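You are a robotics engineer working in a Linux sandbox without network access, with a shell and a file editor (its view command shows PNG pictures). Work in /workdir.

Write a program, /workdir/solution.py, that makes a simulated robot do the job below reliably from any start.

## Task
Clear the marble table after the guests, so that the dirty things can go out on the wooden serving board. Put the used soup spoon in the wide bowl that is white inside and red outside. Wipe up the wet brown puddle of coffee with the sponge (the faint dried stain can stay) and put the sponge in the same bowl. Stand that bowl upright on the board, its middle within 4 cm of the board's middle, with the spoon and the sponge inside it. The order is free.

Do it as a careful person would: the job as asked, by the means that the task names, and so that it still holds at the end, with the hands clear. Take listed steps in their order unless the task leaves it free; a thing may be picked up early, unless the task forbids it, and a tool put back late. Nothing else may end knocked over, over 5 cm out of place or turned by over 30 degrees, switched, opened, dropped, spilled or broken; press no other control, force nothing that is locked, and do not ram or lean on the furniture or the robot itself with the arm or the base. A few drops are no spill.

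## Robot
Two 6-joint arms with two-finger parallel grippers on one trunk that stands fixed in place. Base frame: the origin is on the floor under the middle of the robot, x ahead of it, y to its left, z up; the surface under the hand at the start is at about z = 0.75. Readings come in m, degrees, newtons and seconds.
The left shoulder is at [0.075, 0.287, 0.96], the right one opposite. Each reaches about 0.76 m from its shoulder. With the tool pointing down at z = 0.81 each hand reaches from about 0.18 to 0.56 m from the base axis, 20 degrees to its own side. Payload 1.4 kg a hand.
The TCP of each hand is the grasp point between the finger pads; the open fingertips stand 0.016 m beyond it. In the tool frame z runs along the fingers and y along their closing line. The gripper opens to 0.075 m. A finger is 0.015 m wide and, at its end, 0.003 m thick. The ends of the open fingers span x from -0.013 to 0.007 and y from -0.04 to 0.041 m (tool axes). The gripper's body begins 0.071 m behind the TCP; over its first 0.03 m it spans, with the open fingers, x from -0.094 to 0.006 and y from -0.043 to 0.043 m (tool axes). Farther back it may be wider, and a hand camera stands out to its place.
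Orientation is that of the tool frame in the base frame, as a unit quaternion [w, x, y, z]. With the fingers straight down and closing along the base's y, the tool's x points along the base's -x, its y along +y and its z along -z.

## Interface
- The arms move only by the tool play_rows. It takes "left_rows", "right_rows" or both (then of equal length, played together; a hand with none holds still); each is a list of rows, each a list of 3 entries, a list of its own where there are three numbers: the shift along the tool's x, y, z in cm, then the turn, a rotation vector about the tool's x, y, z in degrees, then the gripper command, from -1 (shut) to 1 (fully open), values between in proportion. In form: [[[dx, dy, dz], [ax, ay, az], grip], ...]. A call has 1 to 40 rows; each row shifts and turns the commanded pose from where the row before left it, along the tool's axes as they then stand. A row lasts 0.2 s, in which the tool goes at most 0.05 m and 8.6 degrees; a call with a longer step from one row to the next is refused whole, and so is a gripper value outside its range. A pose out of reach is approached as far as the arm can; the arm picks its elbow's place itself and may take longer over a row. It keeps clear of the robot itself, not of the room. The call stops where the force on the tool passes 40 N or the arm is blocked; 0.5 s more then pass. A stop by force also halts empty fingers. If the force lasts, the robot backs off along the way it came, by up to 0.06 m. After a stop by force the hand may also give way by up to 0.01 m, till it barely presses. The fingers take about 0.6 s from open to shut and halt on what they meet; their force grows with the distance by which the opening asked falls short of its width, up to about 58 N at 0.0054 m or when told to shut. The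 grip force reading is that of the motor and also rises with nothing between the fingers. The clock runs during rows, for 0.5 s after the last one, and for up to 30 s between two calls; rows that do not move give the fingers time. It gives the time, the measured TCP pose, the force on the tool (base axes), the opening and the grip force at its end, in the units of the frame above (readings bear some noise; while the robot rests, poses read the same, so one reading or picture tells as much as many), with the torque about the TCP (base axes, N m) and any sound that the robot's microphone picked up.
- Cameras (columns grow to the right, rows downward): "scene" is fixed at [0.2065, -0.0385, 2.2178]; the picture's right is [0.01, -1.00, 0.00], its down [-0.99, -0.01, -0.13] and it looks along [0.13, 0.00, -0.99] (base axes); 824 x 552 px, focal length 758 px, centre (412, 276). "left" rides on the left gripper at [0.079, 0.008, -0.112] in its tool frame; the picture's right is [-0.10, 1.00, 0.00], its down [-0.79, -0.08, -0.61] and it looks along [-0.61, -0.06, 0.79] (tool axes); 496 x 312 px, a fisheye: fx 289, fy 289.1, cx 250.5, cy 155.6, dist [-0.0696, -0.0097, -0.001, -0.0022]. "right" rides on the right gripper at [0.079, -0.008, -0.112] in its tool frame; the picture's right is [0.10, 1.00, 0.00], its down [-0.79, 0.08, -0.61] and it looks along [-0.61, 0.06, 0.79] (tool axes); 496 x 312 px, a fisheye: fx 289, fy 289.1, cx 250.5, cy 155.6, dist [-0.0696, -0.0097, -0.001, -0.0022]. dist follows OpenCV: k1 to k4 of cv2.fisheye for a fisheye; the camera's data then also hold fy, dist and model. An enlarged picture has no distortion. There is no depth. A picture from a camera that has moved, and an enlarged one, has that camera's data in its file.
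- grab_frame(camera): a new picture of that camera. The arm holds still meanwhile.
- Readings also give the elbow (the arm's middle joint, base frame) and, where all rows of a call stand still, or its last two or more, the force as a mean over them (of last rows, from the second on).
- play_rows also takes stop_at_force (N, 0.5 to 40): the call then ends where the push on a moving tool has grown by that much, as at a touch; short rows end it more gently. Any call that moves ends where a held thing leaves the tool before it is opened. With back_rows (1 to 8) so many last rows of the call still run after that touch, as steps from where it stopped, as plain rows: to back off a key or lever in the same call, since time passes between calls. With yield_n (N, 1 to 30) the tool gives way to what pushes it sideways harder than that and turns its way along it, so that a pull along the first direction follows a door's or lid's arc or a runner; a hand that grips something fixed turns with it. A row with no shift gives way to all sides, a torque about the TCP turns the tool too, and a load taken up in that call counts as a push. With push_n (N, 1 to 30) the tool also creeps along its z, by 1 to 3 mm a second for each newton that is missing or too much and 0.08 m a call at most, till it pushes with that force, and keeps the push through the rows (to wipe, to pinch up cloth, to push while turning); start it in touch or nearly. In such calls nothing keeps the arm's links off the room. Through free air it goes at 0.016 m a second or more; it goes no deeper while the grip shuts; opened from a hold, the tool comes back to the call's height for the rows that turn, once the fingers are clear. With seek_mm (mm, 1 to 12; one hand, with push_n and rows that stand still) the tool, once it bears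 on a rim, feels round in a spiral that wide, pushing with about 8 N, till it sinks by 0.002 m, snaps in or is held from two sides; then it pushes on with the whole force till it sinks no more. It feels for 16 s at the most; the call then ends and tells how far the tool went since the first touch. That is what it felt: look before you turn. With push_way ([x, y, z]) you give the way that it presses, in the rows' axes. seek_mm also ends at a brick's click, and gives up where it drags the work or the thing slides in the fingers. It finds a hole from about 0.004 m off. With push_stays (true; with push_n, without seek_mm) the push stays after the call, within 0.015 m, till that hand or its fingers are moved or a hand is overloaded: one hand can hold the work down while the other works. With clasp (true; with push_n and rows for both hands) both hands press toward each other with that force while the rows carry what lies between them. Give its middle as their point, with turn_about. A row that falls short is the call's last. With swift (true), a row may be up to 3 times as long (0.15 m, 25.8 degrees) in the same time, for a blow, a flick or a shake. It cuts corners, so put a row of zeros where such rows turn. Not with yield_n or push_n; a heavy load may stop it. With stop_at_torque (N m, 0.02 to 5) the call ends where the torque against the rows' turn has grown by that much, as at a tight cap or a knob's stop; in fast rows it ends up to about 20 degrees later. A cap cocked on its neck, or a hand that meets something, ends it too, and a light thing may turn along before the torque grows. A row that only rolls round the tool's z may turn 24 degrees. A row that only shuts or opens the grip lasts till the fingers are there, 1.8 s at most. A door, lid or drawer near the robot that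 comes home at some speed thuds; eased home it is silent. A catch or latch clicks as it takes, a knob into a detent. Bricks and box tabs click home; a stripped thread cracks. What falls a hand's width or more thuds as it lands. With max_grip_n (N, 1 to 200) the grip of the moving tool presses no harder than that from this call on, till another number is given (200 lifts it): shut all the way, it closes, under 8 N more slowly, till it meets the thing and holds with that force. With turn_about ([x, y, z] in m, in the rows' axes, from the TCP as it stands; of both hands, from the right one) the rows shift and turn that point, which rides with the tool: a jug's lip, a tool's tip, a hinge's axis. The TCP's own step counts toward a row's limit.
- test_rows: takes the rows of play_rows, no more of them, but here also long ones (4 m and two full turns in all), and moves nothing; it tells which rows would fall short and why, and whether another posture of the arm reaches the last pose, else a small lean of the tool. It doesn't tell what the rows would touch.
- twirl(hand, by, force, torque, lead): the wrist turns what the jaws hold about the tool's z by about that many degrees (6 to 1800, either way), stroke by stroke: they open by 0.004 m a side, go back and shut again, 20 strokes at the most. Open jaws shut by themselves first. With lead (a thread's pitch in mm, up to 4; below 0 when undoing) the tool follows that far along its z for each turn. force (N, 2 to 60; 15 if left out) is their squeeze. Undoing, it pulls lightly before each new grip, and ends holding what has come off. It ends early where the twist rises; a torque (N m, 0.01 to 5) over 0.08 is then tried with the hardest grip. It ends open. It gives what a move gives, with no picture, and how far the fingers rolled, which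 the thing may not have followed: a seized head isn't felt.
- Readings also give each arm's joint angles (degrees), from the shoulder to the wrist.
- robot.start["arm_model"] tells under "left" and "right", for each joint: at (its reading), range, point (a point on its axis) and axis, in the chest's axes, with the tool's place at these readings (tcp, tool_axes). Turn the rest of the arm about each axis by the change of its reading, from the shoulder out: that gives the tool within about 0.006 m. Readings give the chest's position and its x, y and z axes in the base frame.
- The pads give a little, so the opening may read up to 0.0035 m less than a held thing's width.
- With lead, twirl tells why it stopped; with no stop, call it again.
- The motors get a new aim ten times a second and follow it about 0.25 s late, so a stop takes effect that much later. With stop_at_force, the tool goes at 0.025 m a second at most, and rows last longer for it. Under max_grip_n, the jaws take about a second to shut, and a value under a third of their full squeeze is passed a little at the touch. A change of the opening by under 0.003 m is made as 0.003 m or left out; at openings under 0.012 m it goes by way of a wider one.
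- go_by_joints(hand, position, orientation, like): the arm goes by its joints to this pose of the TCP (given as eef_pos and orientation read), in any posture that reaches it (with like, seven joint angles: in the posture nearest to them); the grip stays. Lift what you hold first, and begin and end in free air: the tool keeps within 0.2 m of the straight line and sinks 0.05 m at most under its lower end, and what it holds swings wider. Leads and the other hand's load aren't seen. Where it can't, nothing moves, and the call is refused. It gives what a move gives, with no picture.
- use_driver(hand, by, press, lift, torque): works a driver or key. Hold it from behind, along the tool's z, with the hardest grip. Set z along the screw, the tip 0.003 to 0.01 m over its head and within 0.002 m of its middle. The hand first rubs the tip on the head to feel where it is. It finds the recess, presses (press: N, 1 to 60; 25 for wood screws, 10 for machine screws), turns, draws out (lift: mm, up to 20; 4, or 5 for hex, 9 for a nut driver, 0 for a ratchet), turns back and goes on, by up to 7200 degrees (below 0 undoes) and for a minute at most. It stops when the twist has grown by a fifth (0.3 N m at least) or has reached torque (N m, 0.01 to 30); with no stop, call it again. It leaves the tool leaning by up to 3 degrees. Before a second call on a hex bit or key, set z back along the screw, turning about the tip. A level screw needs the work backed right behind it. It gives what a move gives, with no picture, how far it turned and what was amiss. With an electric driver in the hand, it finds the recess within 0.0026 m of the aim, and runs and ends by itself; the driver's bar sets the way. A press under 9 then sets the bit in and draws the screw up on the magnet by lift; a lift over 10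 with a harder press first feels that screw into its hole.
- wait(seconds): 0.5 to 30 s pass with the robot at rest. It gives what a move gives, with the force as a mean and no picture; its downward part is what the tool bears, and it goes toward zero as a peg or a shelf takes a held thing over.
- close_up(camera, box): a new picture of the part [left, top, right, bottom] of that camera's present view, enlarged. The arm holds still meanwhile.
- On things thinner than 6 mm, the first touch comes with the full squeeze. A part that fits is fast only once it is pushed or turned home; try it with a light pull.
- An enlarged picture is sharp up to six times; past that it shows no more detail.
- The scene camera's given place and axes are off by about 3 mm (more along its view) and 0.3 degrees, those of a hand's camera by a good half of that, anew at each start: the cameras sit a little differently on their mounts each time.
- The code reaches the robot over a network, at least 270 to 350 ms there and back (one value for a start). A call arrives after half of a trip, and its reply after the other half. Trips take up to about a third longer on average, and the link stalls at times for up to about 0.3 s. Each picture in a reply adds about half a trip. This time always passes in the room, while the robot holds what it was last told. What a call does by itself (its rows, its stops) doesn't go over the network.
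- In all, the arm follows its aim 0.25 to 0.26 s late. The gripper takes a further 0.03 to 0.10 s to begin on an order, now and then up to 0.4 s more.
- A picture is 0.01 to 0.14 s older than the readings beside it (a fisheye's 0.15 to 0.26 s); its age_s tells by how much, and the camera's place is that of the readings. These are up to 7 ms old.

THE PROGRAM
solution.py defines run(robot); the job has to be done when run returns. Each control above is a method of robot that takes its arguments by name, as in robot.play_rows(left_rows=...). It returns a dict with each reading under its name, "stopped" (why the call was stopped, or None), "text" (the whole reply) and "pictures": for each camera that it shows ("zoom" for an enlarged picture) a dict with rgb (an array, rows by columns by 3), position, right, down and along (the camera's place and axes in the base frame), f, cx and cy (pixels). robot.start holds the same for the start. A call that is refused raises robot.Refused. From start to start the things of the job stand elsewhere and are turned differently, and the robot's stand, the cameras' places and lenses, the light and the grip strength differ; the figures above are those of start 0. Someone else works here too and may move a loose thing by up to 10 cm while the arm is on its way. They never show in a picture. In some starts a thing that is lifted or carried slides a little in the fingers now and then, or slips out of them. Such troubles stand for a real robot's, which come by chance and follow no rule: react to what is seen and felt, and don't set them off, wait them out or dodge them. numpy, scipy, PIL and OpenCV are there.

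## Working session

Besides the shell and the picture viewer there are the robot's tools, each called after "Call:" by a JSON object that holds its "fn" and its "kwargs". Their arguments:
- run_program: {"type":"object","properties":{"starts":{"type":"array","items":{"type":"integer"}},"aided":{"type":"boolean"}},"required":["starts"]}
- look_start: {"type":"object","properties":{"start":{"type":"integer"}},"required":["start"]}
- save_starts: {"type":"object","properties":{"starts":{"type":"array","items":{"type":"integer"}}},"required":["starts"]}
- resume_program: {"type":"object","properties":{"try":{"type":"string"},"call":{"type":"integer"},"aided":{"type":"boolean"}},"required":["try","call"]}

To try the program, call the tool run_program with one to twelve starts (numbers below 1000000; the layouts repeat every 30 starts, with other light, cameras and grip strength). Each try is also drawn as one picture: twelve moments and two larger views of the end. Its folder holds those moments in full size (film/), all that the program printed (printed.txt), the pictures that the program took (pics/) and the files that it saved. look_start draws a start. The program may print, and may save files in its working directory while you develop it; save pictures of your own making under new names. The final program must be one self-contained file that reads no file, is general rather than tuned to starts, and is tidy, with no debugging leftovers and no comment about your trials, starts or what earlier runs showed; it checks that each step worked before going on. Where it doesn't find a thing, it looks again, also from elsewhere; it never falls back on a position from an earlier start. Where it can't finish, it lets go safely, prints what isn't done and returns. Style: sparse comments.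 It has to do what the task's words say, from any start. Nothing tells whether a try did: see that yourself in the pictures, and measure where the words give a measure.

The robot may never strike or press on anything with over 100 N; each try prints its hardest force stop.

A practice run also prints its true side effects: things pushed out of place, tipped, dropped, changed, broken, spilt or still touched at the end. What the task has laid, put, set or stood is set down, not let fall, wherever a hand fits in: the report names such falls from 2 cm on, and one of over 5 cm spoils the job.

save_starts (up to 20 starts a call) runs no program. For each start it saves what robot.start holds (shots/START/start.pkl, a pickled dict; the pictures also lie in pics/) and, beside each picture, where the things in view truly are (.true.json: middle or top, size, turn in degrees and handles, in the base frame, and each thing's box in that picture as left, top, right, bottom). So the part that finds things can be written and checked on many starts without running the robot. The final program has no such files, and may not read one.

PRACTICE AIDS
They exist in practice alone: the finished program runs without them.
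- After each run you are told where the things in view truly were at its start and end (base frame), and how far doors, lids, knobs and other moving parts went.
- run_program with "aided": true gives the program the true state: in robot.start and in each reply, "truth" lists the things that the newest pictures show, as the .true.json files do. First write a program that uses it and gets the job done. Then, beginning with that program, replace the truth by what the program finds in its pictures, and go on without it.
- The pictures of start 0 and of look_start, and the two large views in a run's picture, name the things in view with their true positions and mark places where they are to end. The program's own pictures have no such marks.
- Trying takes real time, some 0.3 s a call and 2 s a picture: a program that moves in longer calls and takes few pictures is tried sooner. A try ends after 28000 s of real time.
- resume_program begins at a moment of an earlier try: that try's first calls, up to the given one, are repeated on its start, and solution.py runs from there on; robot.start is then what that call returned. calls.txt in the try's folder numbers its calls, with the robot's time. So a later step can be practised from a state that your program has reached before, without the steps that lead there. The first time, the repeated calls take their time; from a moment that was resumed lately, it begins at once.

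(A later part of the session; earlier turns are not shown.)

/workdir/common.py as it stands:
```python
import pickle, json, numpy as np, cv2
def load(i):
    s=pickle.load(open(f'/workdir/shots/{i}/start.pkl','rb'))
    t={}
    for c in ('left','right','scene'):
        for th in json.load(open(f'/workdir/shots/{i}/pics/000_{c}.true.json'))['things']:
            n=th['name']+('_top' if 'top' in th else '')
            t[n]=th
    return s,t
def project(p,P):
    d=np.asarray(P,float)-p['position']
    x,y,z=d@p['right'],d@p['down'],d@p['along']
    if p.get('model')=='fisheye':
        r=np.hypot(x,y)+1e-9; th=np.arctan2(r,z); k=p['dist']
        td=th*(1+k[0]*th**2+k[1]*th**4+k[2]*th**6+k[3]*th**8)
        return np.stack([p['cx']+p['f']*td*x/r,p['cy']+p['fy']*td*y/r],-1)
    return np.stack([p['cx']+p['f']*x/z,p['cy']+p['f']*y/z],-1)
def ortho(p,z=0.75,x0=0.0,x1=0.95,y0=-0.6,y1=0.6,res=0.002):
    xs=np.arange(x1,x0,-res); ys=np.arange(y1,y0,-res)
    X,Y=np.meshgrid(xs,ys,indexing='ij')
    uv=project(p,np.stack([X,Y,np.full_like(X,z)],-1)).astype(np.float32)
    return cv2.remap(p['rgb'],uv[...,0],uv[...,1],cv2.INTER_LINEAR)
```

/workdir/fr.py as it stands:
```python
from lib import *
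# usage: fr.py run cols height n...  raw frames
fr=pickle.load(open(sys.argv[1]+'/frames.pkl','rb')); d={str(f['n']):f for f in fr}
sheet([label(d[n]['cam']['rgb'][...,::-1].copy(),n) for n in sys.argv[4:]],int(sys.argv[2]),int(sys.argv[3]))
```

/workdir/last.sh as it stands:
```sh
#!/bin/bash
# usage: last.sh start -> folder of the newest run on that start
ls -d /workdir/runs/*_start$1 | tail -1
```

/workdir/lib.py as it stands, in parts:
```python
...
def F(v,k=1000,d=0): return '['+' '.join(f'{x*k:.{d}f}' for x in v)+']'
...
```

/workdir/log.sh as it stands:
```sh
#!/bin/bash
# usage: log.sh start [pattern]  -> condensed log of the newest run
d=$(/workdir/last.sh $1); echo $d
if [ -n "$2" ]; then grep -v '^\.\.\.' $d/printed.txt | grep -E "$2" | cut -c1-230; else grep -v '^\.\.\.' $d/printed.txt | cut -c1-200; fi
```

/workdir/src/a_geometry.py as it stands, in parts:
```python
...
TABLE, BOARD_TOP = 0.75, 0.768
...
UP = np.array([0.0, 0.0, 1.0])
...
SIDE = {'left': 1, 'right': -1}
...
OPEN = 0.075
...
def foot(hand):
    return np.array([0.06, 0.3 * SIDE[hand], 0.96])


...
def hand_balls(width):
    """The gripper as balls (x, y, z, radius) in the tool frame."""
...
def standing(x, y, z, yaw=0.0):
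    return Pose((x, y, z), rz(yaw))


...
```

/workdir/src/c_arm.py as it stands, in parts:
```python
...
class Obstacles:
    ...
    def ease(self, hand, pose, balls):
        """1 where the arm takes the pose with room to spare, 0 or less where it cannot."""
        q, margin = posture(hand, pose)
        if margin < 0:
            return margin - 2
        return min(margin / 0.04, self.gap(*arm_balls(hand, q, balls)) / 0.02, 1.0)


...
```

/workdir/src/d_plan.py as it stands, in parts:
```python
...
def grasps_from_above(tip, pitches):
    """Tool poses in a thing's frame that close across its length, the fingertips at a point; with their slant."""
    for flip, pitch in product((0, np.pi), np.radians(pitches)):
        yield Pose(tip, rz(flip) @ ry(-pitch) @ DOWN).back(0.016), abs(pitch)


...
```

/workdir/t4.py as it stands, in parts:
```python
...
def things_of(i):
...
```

```bash
cd /workdir && ./log.sh 12 | sed -n '1,140p'
```

```text
/workdir/runs/015_start12
#1 3s l travel<park p[201 450 1000] err[1 -1 0] rot[0.1 -0.3 -0.0] F[4 0 2] w75.0 g0 
#2 5s r travel<park p[200 -448 1000] err[0 2 -0] rot[0.0 -0.3 0.6] F[2 0 0] w75.0 g0 
#3 pic scene survey spoon[399 -92 759]t0y-64 bowl[545 28 792]t0y44 sponge[476 289 766]top0.782
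#4 pic zoom look_into_bowl
#5 pic zoom survey
== survey {'bowl': ('[542 20 750]', 0), 'board': ('[725 -123 750]', 55), 'sponge': ('[473 281 750]', 164), 'spoon': ('[396 -98 750]', -65)} in  coffee 6121 sponge 
   bowl:0.81 board:0.94 bowl:0.89 handle:0.01 sponge:0.00 edge:0.00 sponge:1.00 edge:0.96 spoon:0.90 
-- plan_spoon ease 0.62 left 0.3s
#6 14s l travel<approach p[384 -75 847] err[-1 -1 1] rot[-0.3 0.0 -0.2] F[-1 3 1] w50.1 g0 
#7 15s l line<approach p[384 -75 816] err[-1 -1 0] rot[0.1 0.3 -0.3] F[-1 1 2] w50.1 g0 
#8 pic left sight board[730 -114 759]t0y-125
   found [401 -76 750] yaw -64 shift [5 22] sure 0.68
#9 17s l line<approach p[389 -52 790] err[-0 2 -4] rot[0.1 0.1 -0.0] F[4 -5 0] w50.1 g0 
#10 pic left sight
   found [401 -74 750] yaw -64 shift [0 2] sure 0.74
#11 20s l line<touch_down p[391 -52 772] err[1 -0 3] rot[-0.3 -0.2 0.1] F[-2 -0 2] w50.1 g0 
#12 21s l line<touch_down p[391 -52 765] err[1 -0 3] rot[-0.0 -0.1 0.1] F[-2 1 1] w50.1 g0 
#13 22s l line<touch_down p[391 -52 764] err[1 -0 8] rot[-0.1 -0.2 0.1] F[-0 0 4] w50.1 g0 
#14 23s l line<put_spoon p[390 -52 766] err[1 -0 3] rot[0.0 0.0 0.2] F[5 -7 -3] w50.1 g0 
#15 26s l jaws<close_on p[391 -52 767] err[2 -1 4] rot[-0.1 -0.0 0.1] F[3 -2 -1] w8.4 g24 
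#16 28s l line<put_spoon p[390 -50 797] err[0 1 -1] rot[0.2 0.3 0.0] F[-0 0 -2] w8.4 g23 
#17 35s l travel<lower_into_bowl p[517 -28 942] err[-2 1 -5] rot[0.7 0.5 -0.1] F[-12 4 -4] w8.4 g23 
#18 36s l line<lower_into_bowl p[517 -28 925] err[-2 1 -2] rot[0.5 0.2 0.1] F[2 -1 1] w8.4 g23 
#19 pic scene bowl_is_gone spoon[522 -21 899]t56y61
   found [542 20 750] yaw 0 shift [0 0] sure 0.53
#20 pic left sight
   found [548 34 746] yaw 0 shift [6 14] sure 0.38
#21 39s l line<lower_into_bowl p[526 -15 898] err[1 -0 0] rot[0.2 0.2 -0.1] F[1 -2 2] w8.4 g23 
#22 pic left sight spoon[531 -8 872]t57y61
   found [549 31 742] yaw 0 shift [1 -3] sure 0.42
#23 40s l line<set_down p[524 -17 885] err[-1 1 -2] rot[-0.0 0.2 -0.0] F[-0 0 1] w8.4 g23 
#24 42s l line<touch_down p[526 -18 876] err[1 -0 1] rot[-0.3 -0.3 0.1] F[-0 0 1] w8.4 g23 
#25 43s l line<touch_down p[526 -19 870] err[1 -1 1] rot[-0.2 -0.2 0.1] F[0 0 0] w8.4 g23 
#26 44s l line<touch_down p[526 -19 864] err[1 -1 1] rot[-0.2 -0.2 0.1] F[0 1 1] w8.4 g23 
#27 46s l line<touch_down p[526 -19 857] err[0 -1 0] rot[-0.2 -0.0 0.1] F[-1 1 1] w8.4 g23 
#28 47s l line<touch_down p[526 -20 853] err[1 -1 2] rot[-0.4 -0.4 0.1] F[-0 0 1] w8.4 g23 
#29 48s l line<touch_down p[529 -21 851] err[3 -3 6] rot[-0.7 -0.9 0.0] F[-0 -0 2] w8.4 g23 
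#30 49s l line<touch_down p[530 -22 848] err[4 -4 9] rot[-1.0 -1.4 -0.0] F[-0 0 2] w8.4 g23 
#31 50s l line<set_down p[527 -21 848] err[2 -3 -0] rot[-0.7 -0.6 -0.0] F[-1 0 -3] w8.4 g22 
#32 52s l jaws<let_go p[527 -20 847] err[1 -2 -1] rot[-0.6 -0.2 0.0] F[-2 1 0] w28.5 g0 
#33 55s l line<set_down p[527 -21 939] err[1 -3 1] rot[-0.7 -0.4 -0.0] F[1 1 -2] w28.5 g0 
#34 59s l travel<park p[200 450 1001] err[-0 -1 1] rot[0.4 -0.1 0.1] F[2 1 2] w28.5 g0 
#35 pic scene survey spoon[531 -19 811]t37y66
#36 pic zoom look_into_bowl
#37 pic zoom survey
== survey {'bowl': ('[542 20 750]', 0), 'board': ('[725 -123 750]', 55), 'spoon': ('[521 -32 808]', 68), 'sponge': ('[473 280 750]', 166)} in {'spoon'} coffee 6112 sponge 
   bowl:0.79 board:0.94 bowl:0.88 handle:0.67 sponge:0.00 edge:0.00 sponge:1.00 edge:0.96 
#38 64s l travel<approach p[464 281 873] err[-1 -1 -2] rot[-0.0 0.6 0.0] F[1 0 3] w74.7 g0 
#39 66s l line<approach p[464 280 844] err[-1 -2 -1] rot[-0.1 0.5 -0.1] F[-1 -0 2] w74.7 g0 
#40 pic left sight
   found [461 292 750] yaw 163 shift [-12 12] sure 0.99
#41 68s l line<approach p[453 295 810] err[0 1 0] rot[-0.0 -0.1 0.3] F[2 0 3] w74.7 g0 
#42 pic left sight
   found [467 292 750] yaw 163 shift [7 0] sure 0.81
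#43 71s l line<touch_down p[456 295 765] err[-3 1 -1] rot[0.1 0.5 0.0] F[-2 -1 2] w74.7 g0 
#44 72s l line<touch_down p[459 295 760] err[-1 0 0] rot[0.1 -0.0 -0.2] F[3 -0 1] w74.7 g0 
#45 73s l line<touch_down p[459 295 760] err[-0 1 6] rot[0.0 -0.0 -0.1] F[-2 1 6] w74.7 g0 
#46 74s l line<take_sponge p[460 295 769] err[0 1 0] rot[-0.0 -0.1 -0.3] F[2 0 -4] w74.7 g0 
#47 79s l jaws<close_on p[464 296 774] err[4 1 5] rot[-0.1 -1.0 -0.5] F[-4 -1 1] w34.8 g7 
#48 80s l line<take_sponge p[461 295 804] err[2 1 1] rot[-0.3 -0.5 -0.4] F[-0 -0 -2] w33.3 g7 
#49 84s l travel<wipe p[395 129 809] err[1 0 0] rot[-0.1 0.2 0.3] F[-2 0 0] w33.3 g7 
#50 85s l line<wipe p[394 129 789] err[-1 1 0] rot[0.1 0.2 -0.1] F[0 1 1] w33.3 g8 
#51 86s l line<touch_down p[394 128 777] err[0 -0 2] rot[-0.1 -0.1 -0.1] F[2 0 2] w33.3 g8 
#52 88s l line<touch_down p[395 127 774] err[1 -1 5] rot[-0.2 -0.4 -0.2] F[-1 0 4] w33.6 g9 
#53 89s l line<touch_down p[396 127 771] err[2 -2 9] rot[-0.5 -0.3 0.1] F[1 2 8] w33.6 g9 
#54 91s l wipe<run p[395 128 773] err[1 -0 2] rot[0.0 -0.0 0.0] F[2 1 3] w33.6 g8 
#55 94s l line<wipe p[256 128 773] err[12 0 2] rot[-0.2 -3.4 0.6] F[5 -1 0] w33.3 g8 
#56 96s l line<wipe p[250 150 774] err[6 -5 2] rot[-1.4 -1.5 -0.2] F[0 -5 3] w33.3 g8 
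#57 99s l line<wipe p[358 152 770] err[-36 -3 -2] rot[-1.4 8.5 0.4] F[-9 -2 8] w33.6 g9 
#58 100s l line<wipe p[373 172 771] err[-21 -11 -0] rot[-2.5 4.9 -0.1] F[1 -3 5] w33.6 g9 
#59 104s l line<wipe p[259 183 774] err[15 0 2] rot[0.2 -3.5 0.2] F[5 2 0] w33.6 g8 
#60 106s l bear<wipe p[259 181 774] err[15 -2 3] rot[-0.2 -3.7 0.1] F[-0 -1 1] w33.3 g8 
#61 108s l line<wipe p[247 184 806] err[3 2 -1] rot[0.8 -0.8 0.2] F[0 1 -3] w33.3 g8 
#62 111s l travel<lay_sponge_aside p[332 300 808] err[-2 -1 -1] rot[-0.2 0.4 0.2] F[-3 -3 1] w33.3 g8 
#63 112s l line<set_down p[333 300 792] err[-1 -1 -1] rot[-0.2 0.2 0.0] F[-0 -1 2] w33.3 g8 
#64 114s l line<touch_down p[335 300 781] err[1 -0 1] rot[-0.2 0.1 -0.0] F[1 0 3] w33.3 g8 
#65 115s l line<touch_down p[336 300 778] err[1 0 3] rot[-0.3 -0.1 -0.1] F[-0 0 4] w33.6 g9 
#66 116s l line<touch_down p[336 300 775] err[1 -0 6] rot[-0.5 -0.1 0.2] F[-1 0 7] w33.6 g9 
#67 117s l line<set_down p[336 300 778] err[2 -0 3] rot[-0.5 0.0 0.2] F[-0 -0 -1] w33.6 g9 
#68 119s l jaws<let_go p[338 301 779] err[4 0 4] rot[-0.3 -0.6 0.1] F[-0 0 -1] w74.4 g0 
#69 121s l line<set_down p[336 300 867] err[2 -0 2] rot[-0.3 -0.4 0.2] F[-1 -1 -2] w74.4 g0 
#70 128s l travel<park p[201 450 1000] err[1 0 -0] rot[0.1 0.0 -0.2] F[-1 -2 -5] w74.4 g0 
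#71 pic scene survey sponge[341 287 766]top0.782
#72 pic zoom look_into_bowl
#73 pic zoom survey
== survey {'bowl': ('[542 20 750]', 0), 'board': ('[725 -123 750]', 55), 'spoon': ('[521 -32 808]', 68), 'sponge': ('[339 279 750]', 90)} in {'spoon'} coffee None sponge 
   bowl:0.79 board:0.95 bowl:0.88 handle:0.68 sponge:0.00 edge:0.00 sponge:1.00 edge:0.97 
#74 135s l travel<approach p[339 271 874] err[0 0 -1] rot[-0.0 0.3 -0.1] F[0 1 2] w74.4 g0 
#75 136s l line<approach p[339 271 844] err[1 0 -1] rot[-0.0 0.1 0.0] F[0 0 3] w74.4 g0 
#76 pic left sight
   found [338 294 750] yaw 89 shift [-0 15] sure 1.00
#77 138s l line<approach p[338 285 810] err[-0 -0 -0] rot[-0.3 0.2 -0.0] F[1 -2 1] w74.4 g0 
#78 pic left sight
   found [339 288 750] yaw 89 shift [1 -5] sure 1.00
#79 141s l line<touch_down p[338 281 769] err[-1 1 3] rot[0.3 -0.2 -0.1] F[0 1 5] w74.4 g0 
#80 143s l line<touch_down p[338 281 769] err[-1 1 9] rot[0.6 -0.3 -0.2] F[-2 1 10] w74.4 g0 
#81 144s l line<take_sponge p[339 280 779] err[0 0 1] rot[0.4 -0.4 -0.1] F[-2 1 -2] w74.4 g0 
#82 149s l jaws<close_on p[341 280 782] err[2 0 4] rot[0.4 -0.4 -0.1] F[-1 1 -1] w34.5 g7 
#83 150s l line<take_sponge p[341 280 814] err[2 -0 1] rot[0.2 -0.4 -0.1] F[-1 1 -2] w31.2 g8 
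#84 154s l travel<lower_into_bowl p[534 32 915] err[-1 1 -1] rot[0.0 0.7 0.1] F[-11 8 -2] w31.2 g8 
#85 156s l line<lower_into_bowl p[535 31 895] err[-0 -1 -1] rot[0.0 0.6 -0.3] F[0 0 2] w31.2 g7 
#86 pic scene bowl_is_gone sponge[544 26 885]top0.91
   found [542 20 750] yaw 0 shift [0 0] sure 0.65
#87 pic left sight
   found [548 32 738] yaw 0 shift [6 12] sure 0.13
#88 158s l line<lower_into_bowl p[534 31 874] err[-1 -0 2] rot[-0.2 -0.2 -0.3] F[0 -2 2] w31.2 g8 
#89 pic left sight sponge[544 26 863]top0.888
   found [549 31 738] yaw 0 shift [7 11] sure 0.19
#90 160s l line<set_down p[543 43 851] err[1 1 -1] rot[0.2 0.1 0.4] F[0 -1 3] w31.2 g7 
#91 162s l line<touch_down p[542 43 840] err[-0 1 0] rot[-0.0 -0.3 0.2] F[0 0 1] w31.2 g8 
#92 163s l line<touch_down p[542 43 834] err[1 1 0] rot[-0.1 -0.4 0.2] F[3 -2 1] w31.2 g7 
#93 164s l line<touch_down p[542 43 829] err[0 1 1] rot[-0.0 -0.3 0.2] F[1 0 2] w31.2 g8 
#94 166s l line<touch_down p[543 42 825] err[1 0 2] rot[-0.2 -0.5 0.2] F[0 -1 3] w31.2 g7 
#95 167s l line<touch_down p[544 42 821] err[2 -0 5] rot[-0.4 -0.9 0.2] F[-0 -0 3] w31.2 g7 
#96 168s l line<touch_down p[545 41 817] err[3 -1 7] rot[-0.5 -1.0 0.2] F[-2 0 3] w31.2 g8 
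#97 169s l line<set_down p[544 43 818] err[2 1 1] rot[-0.1 -0.4 0.1] F[0 1 -2] w31.2 g8 
#98 170s l jaws<let_go p[544 42 819] err[2 0 2] rot[0.0 -0.5 -0.1] F[1 0 -0] w68.1 g0 
#99 173s l line<set_down p[543 43 904] err[1 1 -3] rot[0.1 -0.2 -0.2] F[-0 0 -3] w68.1 g0 
#100 177s l travel<park p[202 450 1001] err[2 -0 1] rot[0.0 -0.6 0.2] F[4 2 3] w68.1 g0 
#101 pic scene survey sponge[197 466 966]top0.998
#102 pic zoom look_into_bowl
   ! {'heard': 'thud'}
#103 182s l travel<survey p[269 178 1029] err[-1 -2 -1] rot[-0.2 0.5 -0.3] F[-5 2 -5] w68.1 g0 
#104 pic left survey sponge[172 519 48]top0.097
#105 185s l travel<park p[202 449 1001] err[2 -1 1] rot[0.0 -0.4 -0.1] F[4 3 3] w68.1 g0 
#106 187s l travel<survey p[290 436 1029] err[-149 253 7] rot[-0.3 -0.1 34.8] F[-5 -2 -4] w68.1 g0 
#107 pic left survey sponge[167 512 47]top0.095
#108 189s l travel<park p[285 444 1030] err[85 -6 30] rot[-0.2 -0.5 -10.1] F[-1 -2 -3] w68.1 g0 
#109 192s r travel<survey p[268 -178 1029] err[-2 2 -1] rot[0.3 0.8 -0.0] F[-3 -2 -2] w75.0 g0 
#110 pic right survey
#111 194s l travel<park p[200 452 1002] err[-1 2 2] rot[0.5 -0.2 -0.0] F[-0 -4 -1] w68.1 g0 
#112 198s r travel<park p[199 -449 1000] err[-1 1 -0] rot[0.1 0.2 -0.2] F[4 -2 3] w75.0 g0 
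#113 199s r travel<survey p[295 -432 1029] err[-143 -249 8] rot[0.2 -0.3 -33.9] F[-5 2 -3] w75.0 g0 
#114 pic right survey
#115 201s r travel<park p[290 -441 1030] err[90 9 30] rot[0.1 -0.3 10.9] F[-2 1 -2] w75.0 g0 
#116 pic zoom survey
== survey {'bowl': ('[542 20 750]', 0), 'board': ('[725 -123 750]', 55), 'spoon': ('[521 -32 808]', 68)} in {'spoon'} coffee None sponge 
   bowl:0.80 board:0.95 bowl:0.88 handle:0.63 sponge:0.00 edge:0.00 sponge:0.00 edge:0.00 sponge:0.00 edge:0.00 sponge:0.00 edge:0.00 sponge:0.00 edge:0.00 sponge:0.00 edge:0.00 
-- plan_bowl ease 0.87 right 0.2s
```

View /workdir/runs/015_start12/film.png

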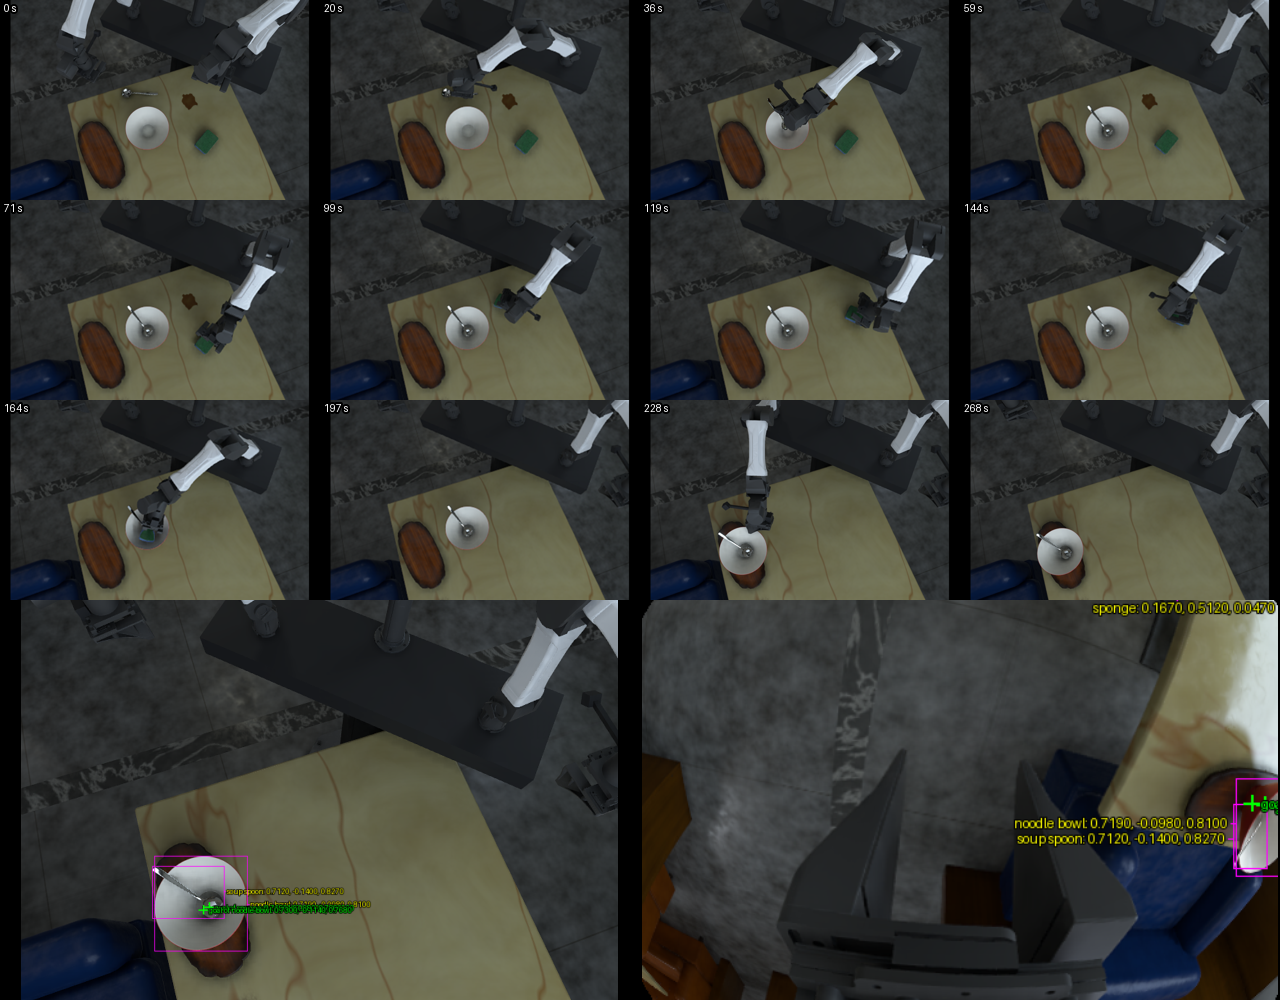

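```bash
cd /workdir && python3 fr.py runs/015_start12 3 312 40 42 76 78 87 89 && ./log.sh 1 | sed -n '55,125p'
```

```text
#40 88s r travel<approach p[338 -31 848] err[2 1 1] rot[0.1 -0.0 -0.2] F[-1 -1 0] w49.8 g0 
#41 89s r line<approach p[337 -32 817] err[0 1 0] rot[0.2 -0.1 0.1] F[-1 -2 2] w49.8 g0 
#42 pic right sight
   found [350 -34 750] yaw -52 shift [1 18] sure 0.67
#43 91s r line<approach p[336 -16 796] err[0 -0 1] rot[0.1 -0.3 -0.2] F[-2 -4 1] w49.8 g0 
#44 pic right sight
   found [354 -38 750] yaw -52 shift [4 -4] sure 0.51
#45 93s r line<touch_down p[339 -20 772] err[-0 -0 3] rot[-0.3 0.1 0.1] F[-4 1 5] w49.7 g0 
#46 94s r line<touch_down p[339 -20 771] err[-0 0 9] rot[-0.3 0.1 0.1] F[-3 -0 6] w49.7 g0 
#47 95s r line<put_spoon p[339 -20 773] err[-0 0 2] rot[-0.4 0.1 0.2] F[-3 -4 0] w49.8 g0 
#48 98s r jaws<close_on p[340 -19 773] err[1 1 3] rot[-0.2 -0.0 0.2] F[0 0 -0] w8.1 g26 
#49 100s r line<put_spoon p[341 -21 802] err[1 -1 -4] rot[-0.7 0.3 0.1] F[-1 0 -2] w8.1 g26 
   ! {'heard': 'thud'}
#50 104s r travel<lower_into_bowl p[439 -114 983] err[0 0 0] rot[0.0 0.0 0.0] F[-0 0 -0] w0.0 g40 the right arm was stopped (stopped in row 11 (right hand): the held thing left the tool; the commanded
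the right arm was stopped (stopped in row 11 (right hand): the held thing left the tool; the commanded pose is now the measured one)
#51 109s r travel<park p[200 -449 999] err[0 1 -1] rot[0.1 -0.2 0.1] F[2 -1 1] w0.0 g39 
#52 pic scene survey spoon[470 -42 760]t178y-81
#53 pic zoom look_into_bowl
#54 pic zoom survey
== survey {'bowl': ('[442 -248 768]', 0), 'board': ('[438 -255 750]', 3), 'sponge': ('[686 259 750]', 62), 'spoon': ('[470 -43 750]', -81)} in  coffee 6079 sponge 
   bowl:0.85 board:0.80 bowl:0.87 handle:0.02 sponge:0.00 edge:0.00 sponge:1.00 edge:0.89 spoon:0.58 
-- plan_spoon ease 0.70 right 0.3s
#55 116s r travel<approach p[466 -21 847] err[-0 3 0] rot[0.7 -0.0 0.1] F[-1 0 1] w50.3 g0 
#56 118s r line<approach p[466 -20 818] err[-0 3 1] rot[0.7 -0.0 0.1] F[1 0 2] w50.3 g0 
#57 pic right sight
   found [469 -28 750] yaw -78 shift [-1 15] sure 0.63
#58 119s r line<approach p[463 -10 795] err[-2 -1 0] rot[-0.1 0.4 0.1] F[-4 -4 1] w50.3 g0 
#59 pic right sight
   found [469 -27 750] yaw -78 shift [0 1] sure 0.61
#60 122s r line<touch_down p[465 -8 770] err[1 0 1] rot[0.1 -0.1 -0.2] F[1 -1 3] w50.3 g0 
#61 123s r line<touch_down p[465 -8 767] err[1 -0 4] rot[-0.1 0.1 -0.2] F[-2 -1 3] w50.3 g0 
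#62 124s r line<touch_down p[465 -8 767] err[1 0 10] rot[-0.1 0.1 -0.2] F[-2 -2 5] w50.3 g0 
#63 125s r line<put_spoon p[466 -8 768] err[1 -0 2] rot[-0.0 -0.0 -0.1] F[-1 -0 -2] w50.3 g0 
#64 129s r jaws<close_on p[469 -6 771] err[4 2 5] rot[0.5 -0.5 0.1] F[5 2 -0] w8.3 g40 
#65 130s r line<put_spoon p[464 -9 796] err[-1 -1 -5] rot[-0.2 0.3 0.2] F[-1 -1 -4] w8.3 g40 
#66 134s r travel<lower_into_bowl p[440 -192 954] err[-2 -0 -2] rot[-0.3 0.4 -0.0] F[-0 0 1] w8.3 g40 
#67 135s r line<lower_into_bowl p[441 -191 933] err[-1 -0 -3] rot[-0.1 0.1 0.0] F[0 0 1] w8.3 g40 
#68 pic scene bowl_is_gone spoon[444 -209 913]t135y-95
   found [440 -248 768] yaw 0 shift [-2 0] sure 0.54
#69 pic right sight
   found [442 -242 764] yaw 0 shift [0 6] sure 0.40
#70 138s r line<lower_into_bowl p[442 -185 908] err[-0 -0 0] rot[-0.2 0.1 0.1] F[0 -1 2] w8.3 g40 
#71 pic right sight spoon[445 -205 887]t135y-95
   found [441 -239 764] yaw 0 shift [-1 3] sure 0.42
#72 139s r line<set_down p[442 -183 900] err[0 -1 -1] rot[0.3 -0.0 -0.2] F[1 -1 1] w8.3 g40 
#73 141s r line<touch_down p[442 -181 890] err[1 2 2] rot[0.3 0.1 -0.2] F[2 -2 1] w8.3 g40 
#74 142s r line<touch_down p[442 -181 884] err[1 2 1] rot[0.3 0.2 -0.2] F[-0 0 -0] w8.3 g40 
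#75 143s r line<touch_down p[442 -181 878] err[1 1 1] rot[0.3 0.1 -0.1] F[0 -1 1] w8.3 g40 
#76 144s r line<touch_down p[442 -180 872] err[1 2 2] rot[0.2 0.0 -0.1] F[0 -1 1] w8.3 g40 
#77 146s r line<touch_down p[441 -180 865] err[0 2 1] rot[0.3 0.2 -0.1] F[0 -1 1] w8.3 g40 
#78 147s r line<touch_down p[442 -180 863] err[1 2 5] rot[0.6 0.1 -0.0] F[-1 -1 3] w8.3 g40 
#79 148s r line<touch_down p[442 -178 859] err[1 4 7] rot[0.8 0.1 -0.2] F[-1 -0 2] w8.3 g40 
#80 149s r line<set_down p[441 -178 861] err[-0 4 2] rot[1.0 0.8 -0.1] F[-1 -1 -4] w8.3 g40 
#81 150s r jaws<let_go p[442 -179 862] err[1 4 3] rot[0.8 0.4 -0.2] F[-1 -0 -2] w28.1 g0 
#82 153s r line<set_down p[442 -179 952] err[1 3 3] rot[0.8 0.3 -0.2] F[0 0 -2] w28.1 g0 
#83 156s r travel<park p[200 -448 999] err[0 2 -1] rot[-0.0 -0.1 0.0] F[3 -0 1] w28.1 g0 
#84 pic scene survey spoon[445 -192 827]t149y-96
#85 pic zoom look_into_bowl
#86 pic zoom survey
== survey {'bowl': ('[442 -248 768]', 0), 'board': ('[438 -255 750]', 3), 'spoon': ('[448 -192 826]', -96), 'sponge': ('[686 259 750]', 61)} in {'spoon'} coffee 6076 sponge 
   bowl:0.83 board:0.79 bowl:0.85 handle:1.15 sponge:0.00 edge:0.00 sponge:0.99 edge:0.90 
-- plan_drag ease 0.86 left 0.1s
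#87 165s l travel<approach p[674 260 866] err[-2 0 -3] rot[-0.0 0.7 -0.2] F[-7 1 1] w0.0 g38 
#88 166s l line<approach p[673 259 837] err[-3 -1 -3] rot[-0.1 0.5 -0.3] F[-4 1 3] w0.0 g38 
#89 pic left sight
   found [683 269 750] yaw 63 shift [-3 10] sure 0.98
#90 168s l line<approach p[672 271 819] err[-1 2 -0] rot[-0.0 0.4 0.0] F[1 -0 0] w0.0 g37 
#91 pic left sight
   found [683 272 750] yaw 64 shift [0 3] sure 0.98
#92 170s l line<draw_sponge_near p[673 273 794] err[0 1 -0] rot[0.1 -0.5 0.2] F[-1 0 1] w0.0 g38 
#93 172s l bear<draw_sponge_near p[668 273 785] err[-4 1 -9] rot[0.1 0.8 0.6] F[-0 -0 4] w0.0 g37 
```

View /workdir/view/z.png

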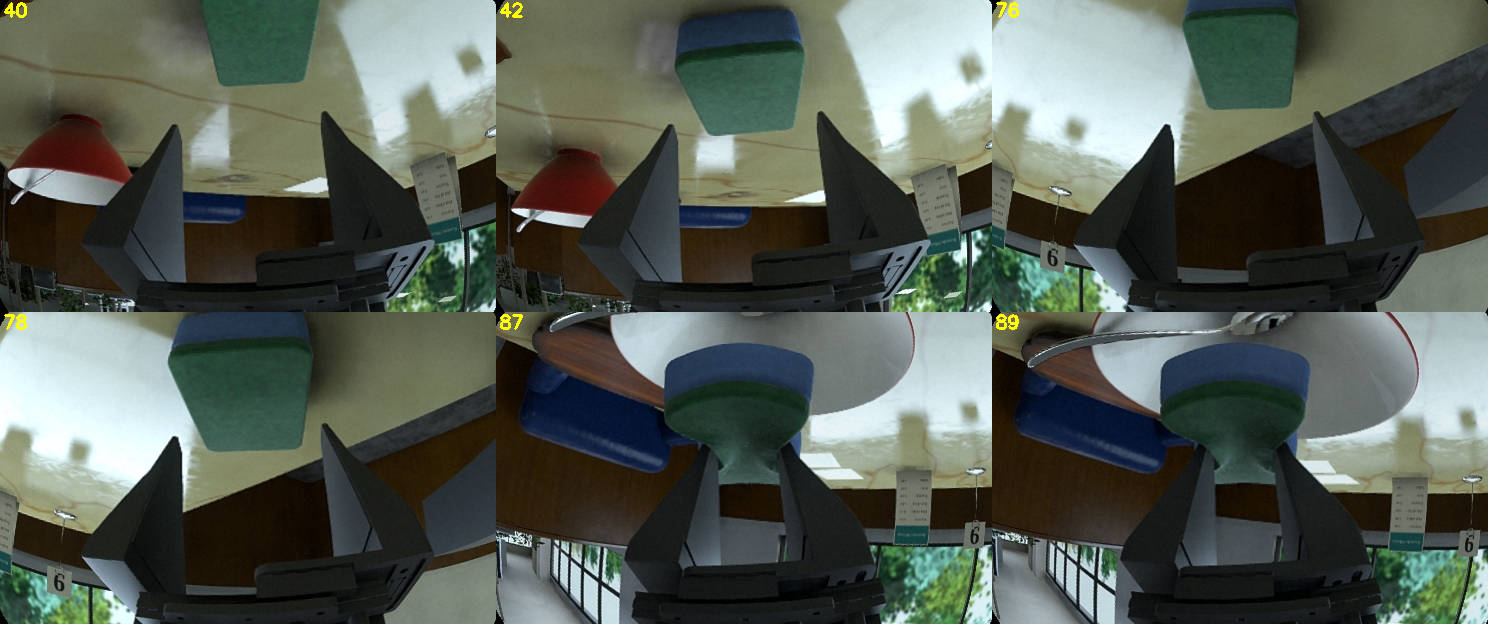

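```bash
cd /workdir && python3 -c "
from common import load
import numpy as np
for i in (0,12,19,31):
    v=load(i)[1]['sponge']; k=np.array(v['corners']); print({a:b for a,b in v.items() if a!='corners'}, np.linalg.norm(k[1]-k[0]).round(4),np.linalg.norm(k[2]-k[1]).round(4))
"; ./log.sh 1 | sed -n '125,175p'; ./log.sh 1 | sed -n '1,54p' | grep -vE 'line<carry_to|touch_down'
```

```text
{'name': 'sponge', 'centre': [0.676, 0.177, 0.766], 'top_z': 0.782, 'box': [285, 104, 333, 161]} 0.0621 0.0901
{'name': 'sponge', 'centre': [0.476, 0.289, 0.766], 'top_z': 0.782, 'box': [508, 358, 574, 426]} 0.0655 0.0893
{'name': 'sponge', 'centre': [0.558, 0.312, 0.766], 'top_z': 0.782, 'box': [561, 311, 600, 368]} 0.0653 0.0901
{'name': 'sponge', 'centre': [0.688, 0.264, 0.766], 'top_z': 0.782, 'box': [612, 292, 691, 354]} 0.0936 0.0653
#93 172s l bear<draw_sponge_near p[668 273 785] err[-4 1 -9] rot[0.1 0.8 0.6] F[-0 -0 4] w0.0 g37 
#94 176s l line<draw_sponge_near p[519 242 771] err[-18 3 -23] rot[0.4 5.0 -0.0] F[5 0 -3] w0.0 g38 
#95 178s l bear<draw_sponge_near p[532 240 788] err[-4 1 -6] rot[-0.1 0.4 0.3] F[-0 -0 -2] w0.0 g38 
#96 179s l line<draw_sponge_near p[539 239 843] err[2 -0 -1] rot[-0.4 -0.5 0.2] F[-0 0 -1] w0.0 g37 
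#97 185s l travel<park p[199 450 1001] err[-1 0 1] rot[-0.0 0.1 -0.2] F[4 1 0] w0.0 g37 
#98 pic scene survey sponge[652 274 783]top0.815
#99 pic zoom look_into_bowl
#100 190s l travel<survey p[269 179 1028] err[-1 -1 -2] rot[-0.3 0.9 -0.2] F[-3 2 -2] w0.0 g38 
#101 pic left survey
#102 193s l travel<park p[199 451 1001] err[-1 1 1] rot[0.3 -0.0 -0.1] F[2 2 2] w0.0 g37 
#103 195s l travel<survey p[286 437 1028] err[-153 254 7] rot[-0.2 0.1 34.7] F[-3 -1 -3] w0.0 g38 
#104 pic left survey
#105 196s l travel<park p[282 445 1031] err[81 -5 31] rot[-0.1 -0.2 -9.8] F[-4 -2 -4] w0.0 g38 
#106 pic zoom survey
== survey {'bowl': ('[442 -248 768]', 0), 'board': ('[438 -255 750]', 3), 'spoon': ('[448 -192 826]', -96), 'sponge': ('[644 254 750]', 95)} in {'spoon'} coffee 4938 sponge 
   bowl:0.83 board:0.80 bowl:0.85 handle:1.15 sponge:0.00 edge:0.00 sponge:0.00 edge:0.54 sponge:0.36 edge:0.47 sponge:0.91 edge:0.82 
-- plan_drag ease 0.90 left 0.1s
#107 203s l travel<approach p[634 258 870] err[-2 3 -1] rot[0.0 0.2 0.3] F[-6 1 0] w0.0 g38 
#108 205s l line<approach p[635 257 842] err[-1 2 1] rot[0.0 -0.4 -0.1] F[2 0 2] w0.0 g37 
#109 pic left sight
   found [675 284 750] yaw 92 shift [31 30] sure 0.10
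the sponge is not where it was
#110 207s l recover<run p[607 255 908] err[1 -2 -5] rot[-0.2 0.4 0.0] F[5 -0 -0] w0.0 g38 
#111 214s l travel<park p[200 452 999] err[0 2 -1] rot[0.0 -0.1 -0.2] F[4 3 2] w0.0 g38 
#112 pic scene survey
#113 pic zoom look_into_bowl
#114 218s l travel<survey p[268 180 1030] err[-2 -0 -0] rot[-0.6 0.5 -0.2] F[-2 2 -2] w0.0 g38 
#115 pic left survey
#116 222s l travel<park p[199 452 999] err[-1 2 -1] rot[-0.1 -0.3 0.1] F[1 1 2] w0.0 g38 
#117 223s l travel<survey p[295 437 1028] err[-144 254 7] rot[-0.6 -0.1 33.5] F[-3 -2 -3] w0.0 g38 
#118 pic left survey
#119 225s l travel<park p[290 445 1030] err[90 -5 30] rot[-0.2 -0.6 -11.0] F[-2 -2 -3] w0.0 g38 
#120 pic zoom survey
== survey {'bowl': ('[442 -248 768]', 0), 'board': ('[438 -255 750]', 3), 'spoon': ('[448 -192 826]', -96), 'sponge': ('[644 256 750]', 96)} in {'spoon'} coffee 4942 sponge 
   bowl:0.83 board:0.80 bowl:0.85 handle:1.16 sponge:0.00 edge:0.00 sponge:0.00 edge:0.54 sponge:0.37 edge:0.39 sponge:0.92 edge:0.85 
-- plan_drag ease 0.90 left 0.1s
#121 232s l travel<approach p[637 258 873] err[1 1 2] rot[0.1 -0.0 0.3] F[-12 2 -2] w0.0 g38 
#122 233s l line<approach p[637 258 844] err[1 2 3] rot[0.4 -0.0 0.1] F[-5 0 2] w0.0 g38 
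#123 pic left sight
   found [675 282 750] yaw 91 shift [31 26] sure 0.10
the sponge is not where it was
#124 236s l recover<run p[606 259 910] err[0 1 -3] rot[0.1 -0.2 -0.0] F[10 -2 0] w0.0 g38 
#125 242s l travel<park p[200 449 1002] err[-0 -1 2] rot[-0.1 -0.4 0.2] F[2 1 -0] w0.0 g37 
#126 pic scene survey
#127 pic zoom look_into_bowl
#128 247s l travel<survey p[270 178 1032] err[0 -2 2] rot[-0.6 0.5 0.0] F[-2 2 -3] w0.0 g38 
#129 pic left survey
#130 250s l travel<park p[200 450 1001] err[0 0 1] rot[0.2 -0.4 0.3] F[3 3 2] w0.0 g37 
#131 pic zoom survey
== survey {'bowl': ('[442 -248 768]', 0), 'board': ('[438 -254 750]', 3), 'spoon': ('[448 -192 826]', -96), 'sponge': ('[657 309 750]', 14)} in {'spoon'} coffee 4892 sponge on edge 
   bowl:0.83 board:0.80 bowl:0.85 handle:1.16 sponge:0.00 edge:0.00 sponge:0.00 edge:0.53 sponge:0.50 edge:0.69 
/workdir/runs/015_start1
#1 3s l travel<park p[199 453 1000] err[-1 3 -0] rot[0.6 0.4 -0.0] F[3 2 2] w75.0 g0 
#2 7s r travel<park p[201 -449 1000] err[1 1 0] rot[0.2 -0.2 0.2] F[3 -3 2] w75.0 g0 
#3 pic scene survey spoon[352 27 759]t0y-54 bowl[628 6 792]t0y126 sponge[688 264 766]top0.782 board[446 -249 759]t0y2
#4 pic zoom look_into_bowl
#5 pic zoom survey
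== survey {'bowl': ('[628 0 750]', 0), 'board': ('[441 -256 750]', 2), 'sponge': ('[686 259 750]', 62), 'spoon': ('[350 23 750]', -53)} in  coffee 6074 sponge 
   bowl:0.83 board:1.00 bowl:0.87 handle:0.01 sponge:0.00 edge:0.00 sponge:1.00 edge:0.89 spoon:0.79 
-- plan_bowl ease 0.98 right 0.2s
#6 17s r travel<approach p[510 -78 898] err[0 -1 -1] rot[-0.2 0.2 0.0] F[-2 -3 1] w46.1 g0 
#7 18s r line<approach p[523 -71 874] err[-1 -2 -1] rot[-0.3 0.2 -0.2] F[-6 -3 2] w46.1 g0 
#8 pic right sight
   found [627 19 754] yaw 0 shift [-1 19] sure 0.36
#9 20s r line<approach p[535 -41 859] err[-1 1 0] rot[0.0 -0.0 0.3] F[-8 -5 1] w46.1 g0 
#10 pic right sight
   found [629 13 758] yaw 0 shift [2 -6] sure 0.35
#11 22s r line<place_bowl p[568 -31 813] err[0 1 -0] rot[0.3 0.1 -0.1] F[-5 -2 2] w46.1 g0 
#12 24s r jaws<close_on p[573 -30 818] err[5 2 5] rot[0.8 -0.8 -0.1] F[-4 -2 1] w10.9 g54 
#13 26s r bear<place_bowl p[575 -30 821] err[8 2 8] rot[0.9 -1.4 -0.2] F[-9 -5 -3] w10.8 g54 
#22 pic scene board_is_gone bowl[438 -243 837]t4y113
   board gone False
#23 41s r line<place_bowl p[371 -270 838] err[0 -0 1] rot[0.2 -0.3 0.0] F[-1 -0 -1] w10.8 g54 
#24 43s r place_bowl<run p[374 -268 834] err[3 2 2] rot[0.7 -1.1 0.3] F[0 -1 3] w10.8 g54 
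#25 44s r jaws<let_go p[372 -269 831] err[1 1 -0] rot[0.3 -0.4 0.1] F[-1 0 2] w45.8 g0 
#26 46s r line<place_bowl p[316 -285 915] err[1 0 1] rot[0.2 -0.0 -0.0] F[2 3 -1] w45.8 g0 
#27 53s r travel<park p[199 -450 999] err[-1 0 -1] rot[0.0 0.4 0.2] F[-2 3 -2] w45.8 g0 
#28 pic scene survey bowl[440 -244 810]t0y113
#29 pic zoom look_into_bowl
#30 pic zoom survey
== survey {'bowl': ('[442 -248 768]', 0), 'board': ('[438 -255 750]', 4), 'sponge': ('[686 259 750]', 62), 'spoon': ('[350 23 750]', -53)} in  coffee 6081 sponge 
   bowl:0.85 board:0.80 bowl:0.87 handle:0.02 sponge:0.00 edge:0.00 sponge:1.00 edge:0.89 spoon:0.80 
-- plan_spoon ease 0.97 right 0.5s
#31 64s r travel<approach p[335 42 846] err[-2 1 -1] rot[0.1 -0.3 0.0] F[-1 -0 -0] w49.8 g0 
#32 65s r line<approach p[336 42 816] err[-1 1 -1] rot[-0.0 -0.3 0.1] F[-0 -1 1] w49.8 g0 
#33 pic right sight spoon[351 -47 759]t17y-54
   found [348 -26 750] yaw -53 shift [-2 -49] sure 0.46
the spoon is not where it was
#34 67s r jaws<recover p[335 38 814] err[-1 -2 -3] rot[-0.7 0.2 0.3] F[-2 -4 -0] w74.8 g0 
#35 69s r recover<run p[331 47 895] err[1 -2 -1] rot[-0.2 0.2 -0.2] F[-1 -1 -3] w74.8 g0 
#36 77s r travel<park p[199 -449 1001] err[-1 1 1] rot[0.1 -0.0 0.0] F[3 -2 2] w74.8 g0 
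#37 pic scene survey
#38 pic zoom look_into_bowl
#39 pic zoom survey
== survey {'bowl': ('[442 -248 768]', 0), 'board': ('[437 -256 750]', 3), 'sponge': ('[686 259 750]', 61), 'spoon': ('[350 -51 750]', -56)} in  coffee 6074 sponge 
   bowl:0.85 board:0.80 bowl:0.87 handle:0.02 sponge:0.00 edge:0.00 sponge:0.99 edge:0.90 spoon:0.77 
-- plan_spoon ease 0.97 right 0.5s
```

View /workdir/runs/015_start1/film.png

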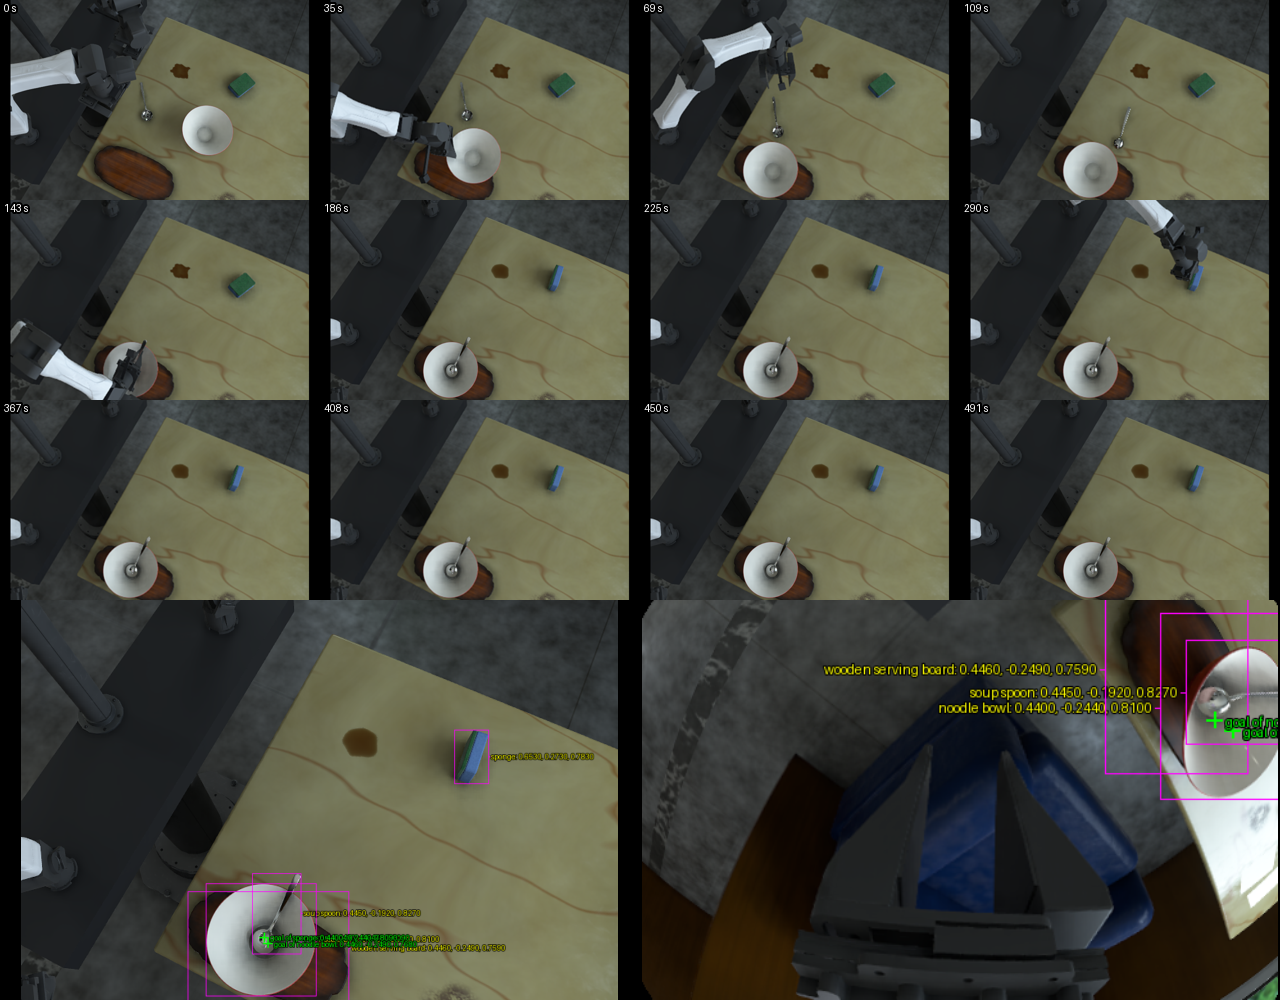

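```bash
cd /workdir && cat > t11.py <<'EOF'
from t4 import *
from lib import F
W=[]
for i in [*range(20),*range(30,50),*range(60,80)]:
    s,t=load(i); k=np.array(t['sponge']['corners']); W.append([*sorted([np.linalg.norm(k[1]-k[0]),np.linalg.norm(k[2]-k[1])]),t['sponge']['top_z']-.75,*t['soup spoon']['size'],*t['noodle bowl']['size'],*t['wooden serving board']['size']])
W=np.array(W); print(F(W.min(0),1000,1),F(W.max(0),1000,1),F(W.mean(0),1000,1),sep='\n'); print(F(np.sort(W[:,0]),1000,0))
for i in range(20):
    T=things_of(i); T['bowl']=standing(*T['board'].p[:2],BOARD_TOP); sp=T['sponge']
    d=sp.p-foot('left'); az=np.arctan2(d[1],d[0]); rel=np.degrees((sp.yaw-az+np.pi/2)%np.pi-np.pi/2)
    ob,b=Obstacles(T,['sponge']),hand_balls(OPEN)
    e={p:round(max(min(ob.ease(h,sp@g+z*UP,b) for z in (0,.05)) for h in SIDE for g,_ in grasps_from_above((0,0,.009),(p,))),2) for p in (0,15,30,40,48)}
    print(i,F(sp.p[:2]),f'r{np.hypot(*d[:2]):.3f} rel {rel:.0f}',*e.values())
EOF
python3 t11.py; ls dev; grep -n -i -B2 -A25 "drag" dev/*.py | head -80
```

```text
base.py
e2.py
e3.py
e4.py
e5.py
e6.py
fric.py
src_v1
x1.py
dev/e6.py-13-    robot.grab_frame(camera='left'); peek(robot,'down','scene',['sponge'])
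dev/e6.py-14-    for k in range(4):
dev/e6.py:15:        L.line(L.cp-.03*u,step=.008); L.log('drag'); peek(robot,'drag','left',['sponge'])
dev/e6.py-16-    L.line(L.cp+.08*UP); L.log('up'); peek(robot,'up','left',['sponge'])
dev/e6.py-17-    L.swing(np.array([0.2,0.45,1.0]),aim(0.8))
dev/e6.py-18-    # spoon
dev/e6.py-19-    s=T['spoon']; y=np.radians(s['yaw']); e=np.array([np.cos(y),np.sin(y),0]); g=np.array(s['centre'])+0.015*e
dev/e6.py-20-    g[2]=TABLE+0.016
dev/e6.py-21-    d=g-foot('right'); az=np.arctan2(d[1],d[0]); yaw=az+wrap(2*(y-az))/2
dev/e6.py-22-    R=aim(yaw,np.radians(10)); print(ik('right',g,R))
dev/e6.py-23-    Rr.swing(g+.06*UP,R,grip=0.2); settle(Rr,g+.04*UP,R,1); Rr.log('pre'); robot.grab_frame(camera='right')
dev/e6.py-24-    Rr.line(Rr.cp-.025*UP,step=.01); Rr.log('pre')
dev/e6.py-25-    for k in range(7):
dev/e6.py-26-        Rr.line(Rr.cp-.004*UP,step=.005); Rr.log('down')
dev/e6.py-27-    robot.grab_frame(camera='right')
dev/e6.py-28-    Rr.line(Rr.cp+.012*UP,step=.005); Rr.log('ease')
dev/e6.py-29-    Rr.jaws(0); Rr.log('shut'); peek(robot,'shut','right',['spoon'])
dev/e6.py-30-    Rr.line(Rr.cp+.05*UP,step=.01); Rr.log('lift'); peek(robot,'lift','right',['spoon'])
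dev/e6.py-31-    Rr.line(Rr.cp-.05*UP,step=.01); Rr.log('back'); Rr.jaws(.03); Rr.line(Rr.cp+.05*UP,step=.01)Traceback (most recent call last):
  File "/workdir/t11.py", line 5, in <module>
    s,t=load(i); k=np.array(t['sponge']['corners']); W.append([*sorted([np.linalg.norm(k[1]-k[0]),np.linalg.norm(k[2]-k[1])]),t['sponge']['top_z']-.75,*t['soup spoon']['size'],*t['noodle bowl']['size'],*t['wooden serving board']['size']])
                                                                                                                                                                                                           ~^^^^^^^^^^^^^^^^^^^^^^^^
KeyError: 'wooden serving board'
```

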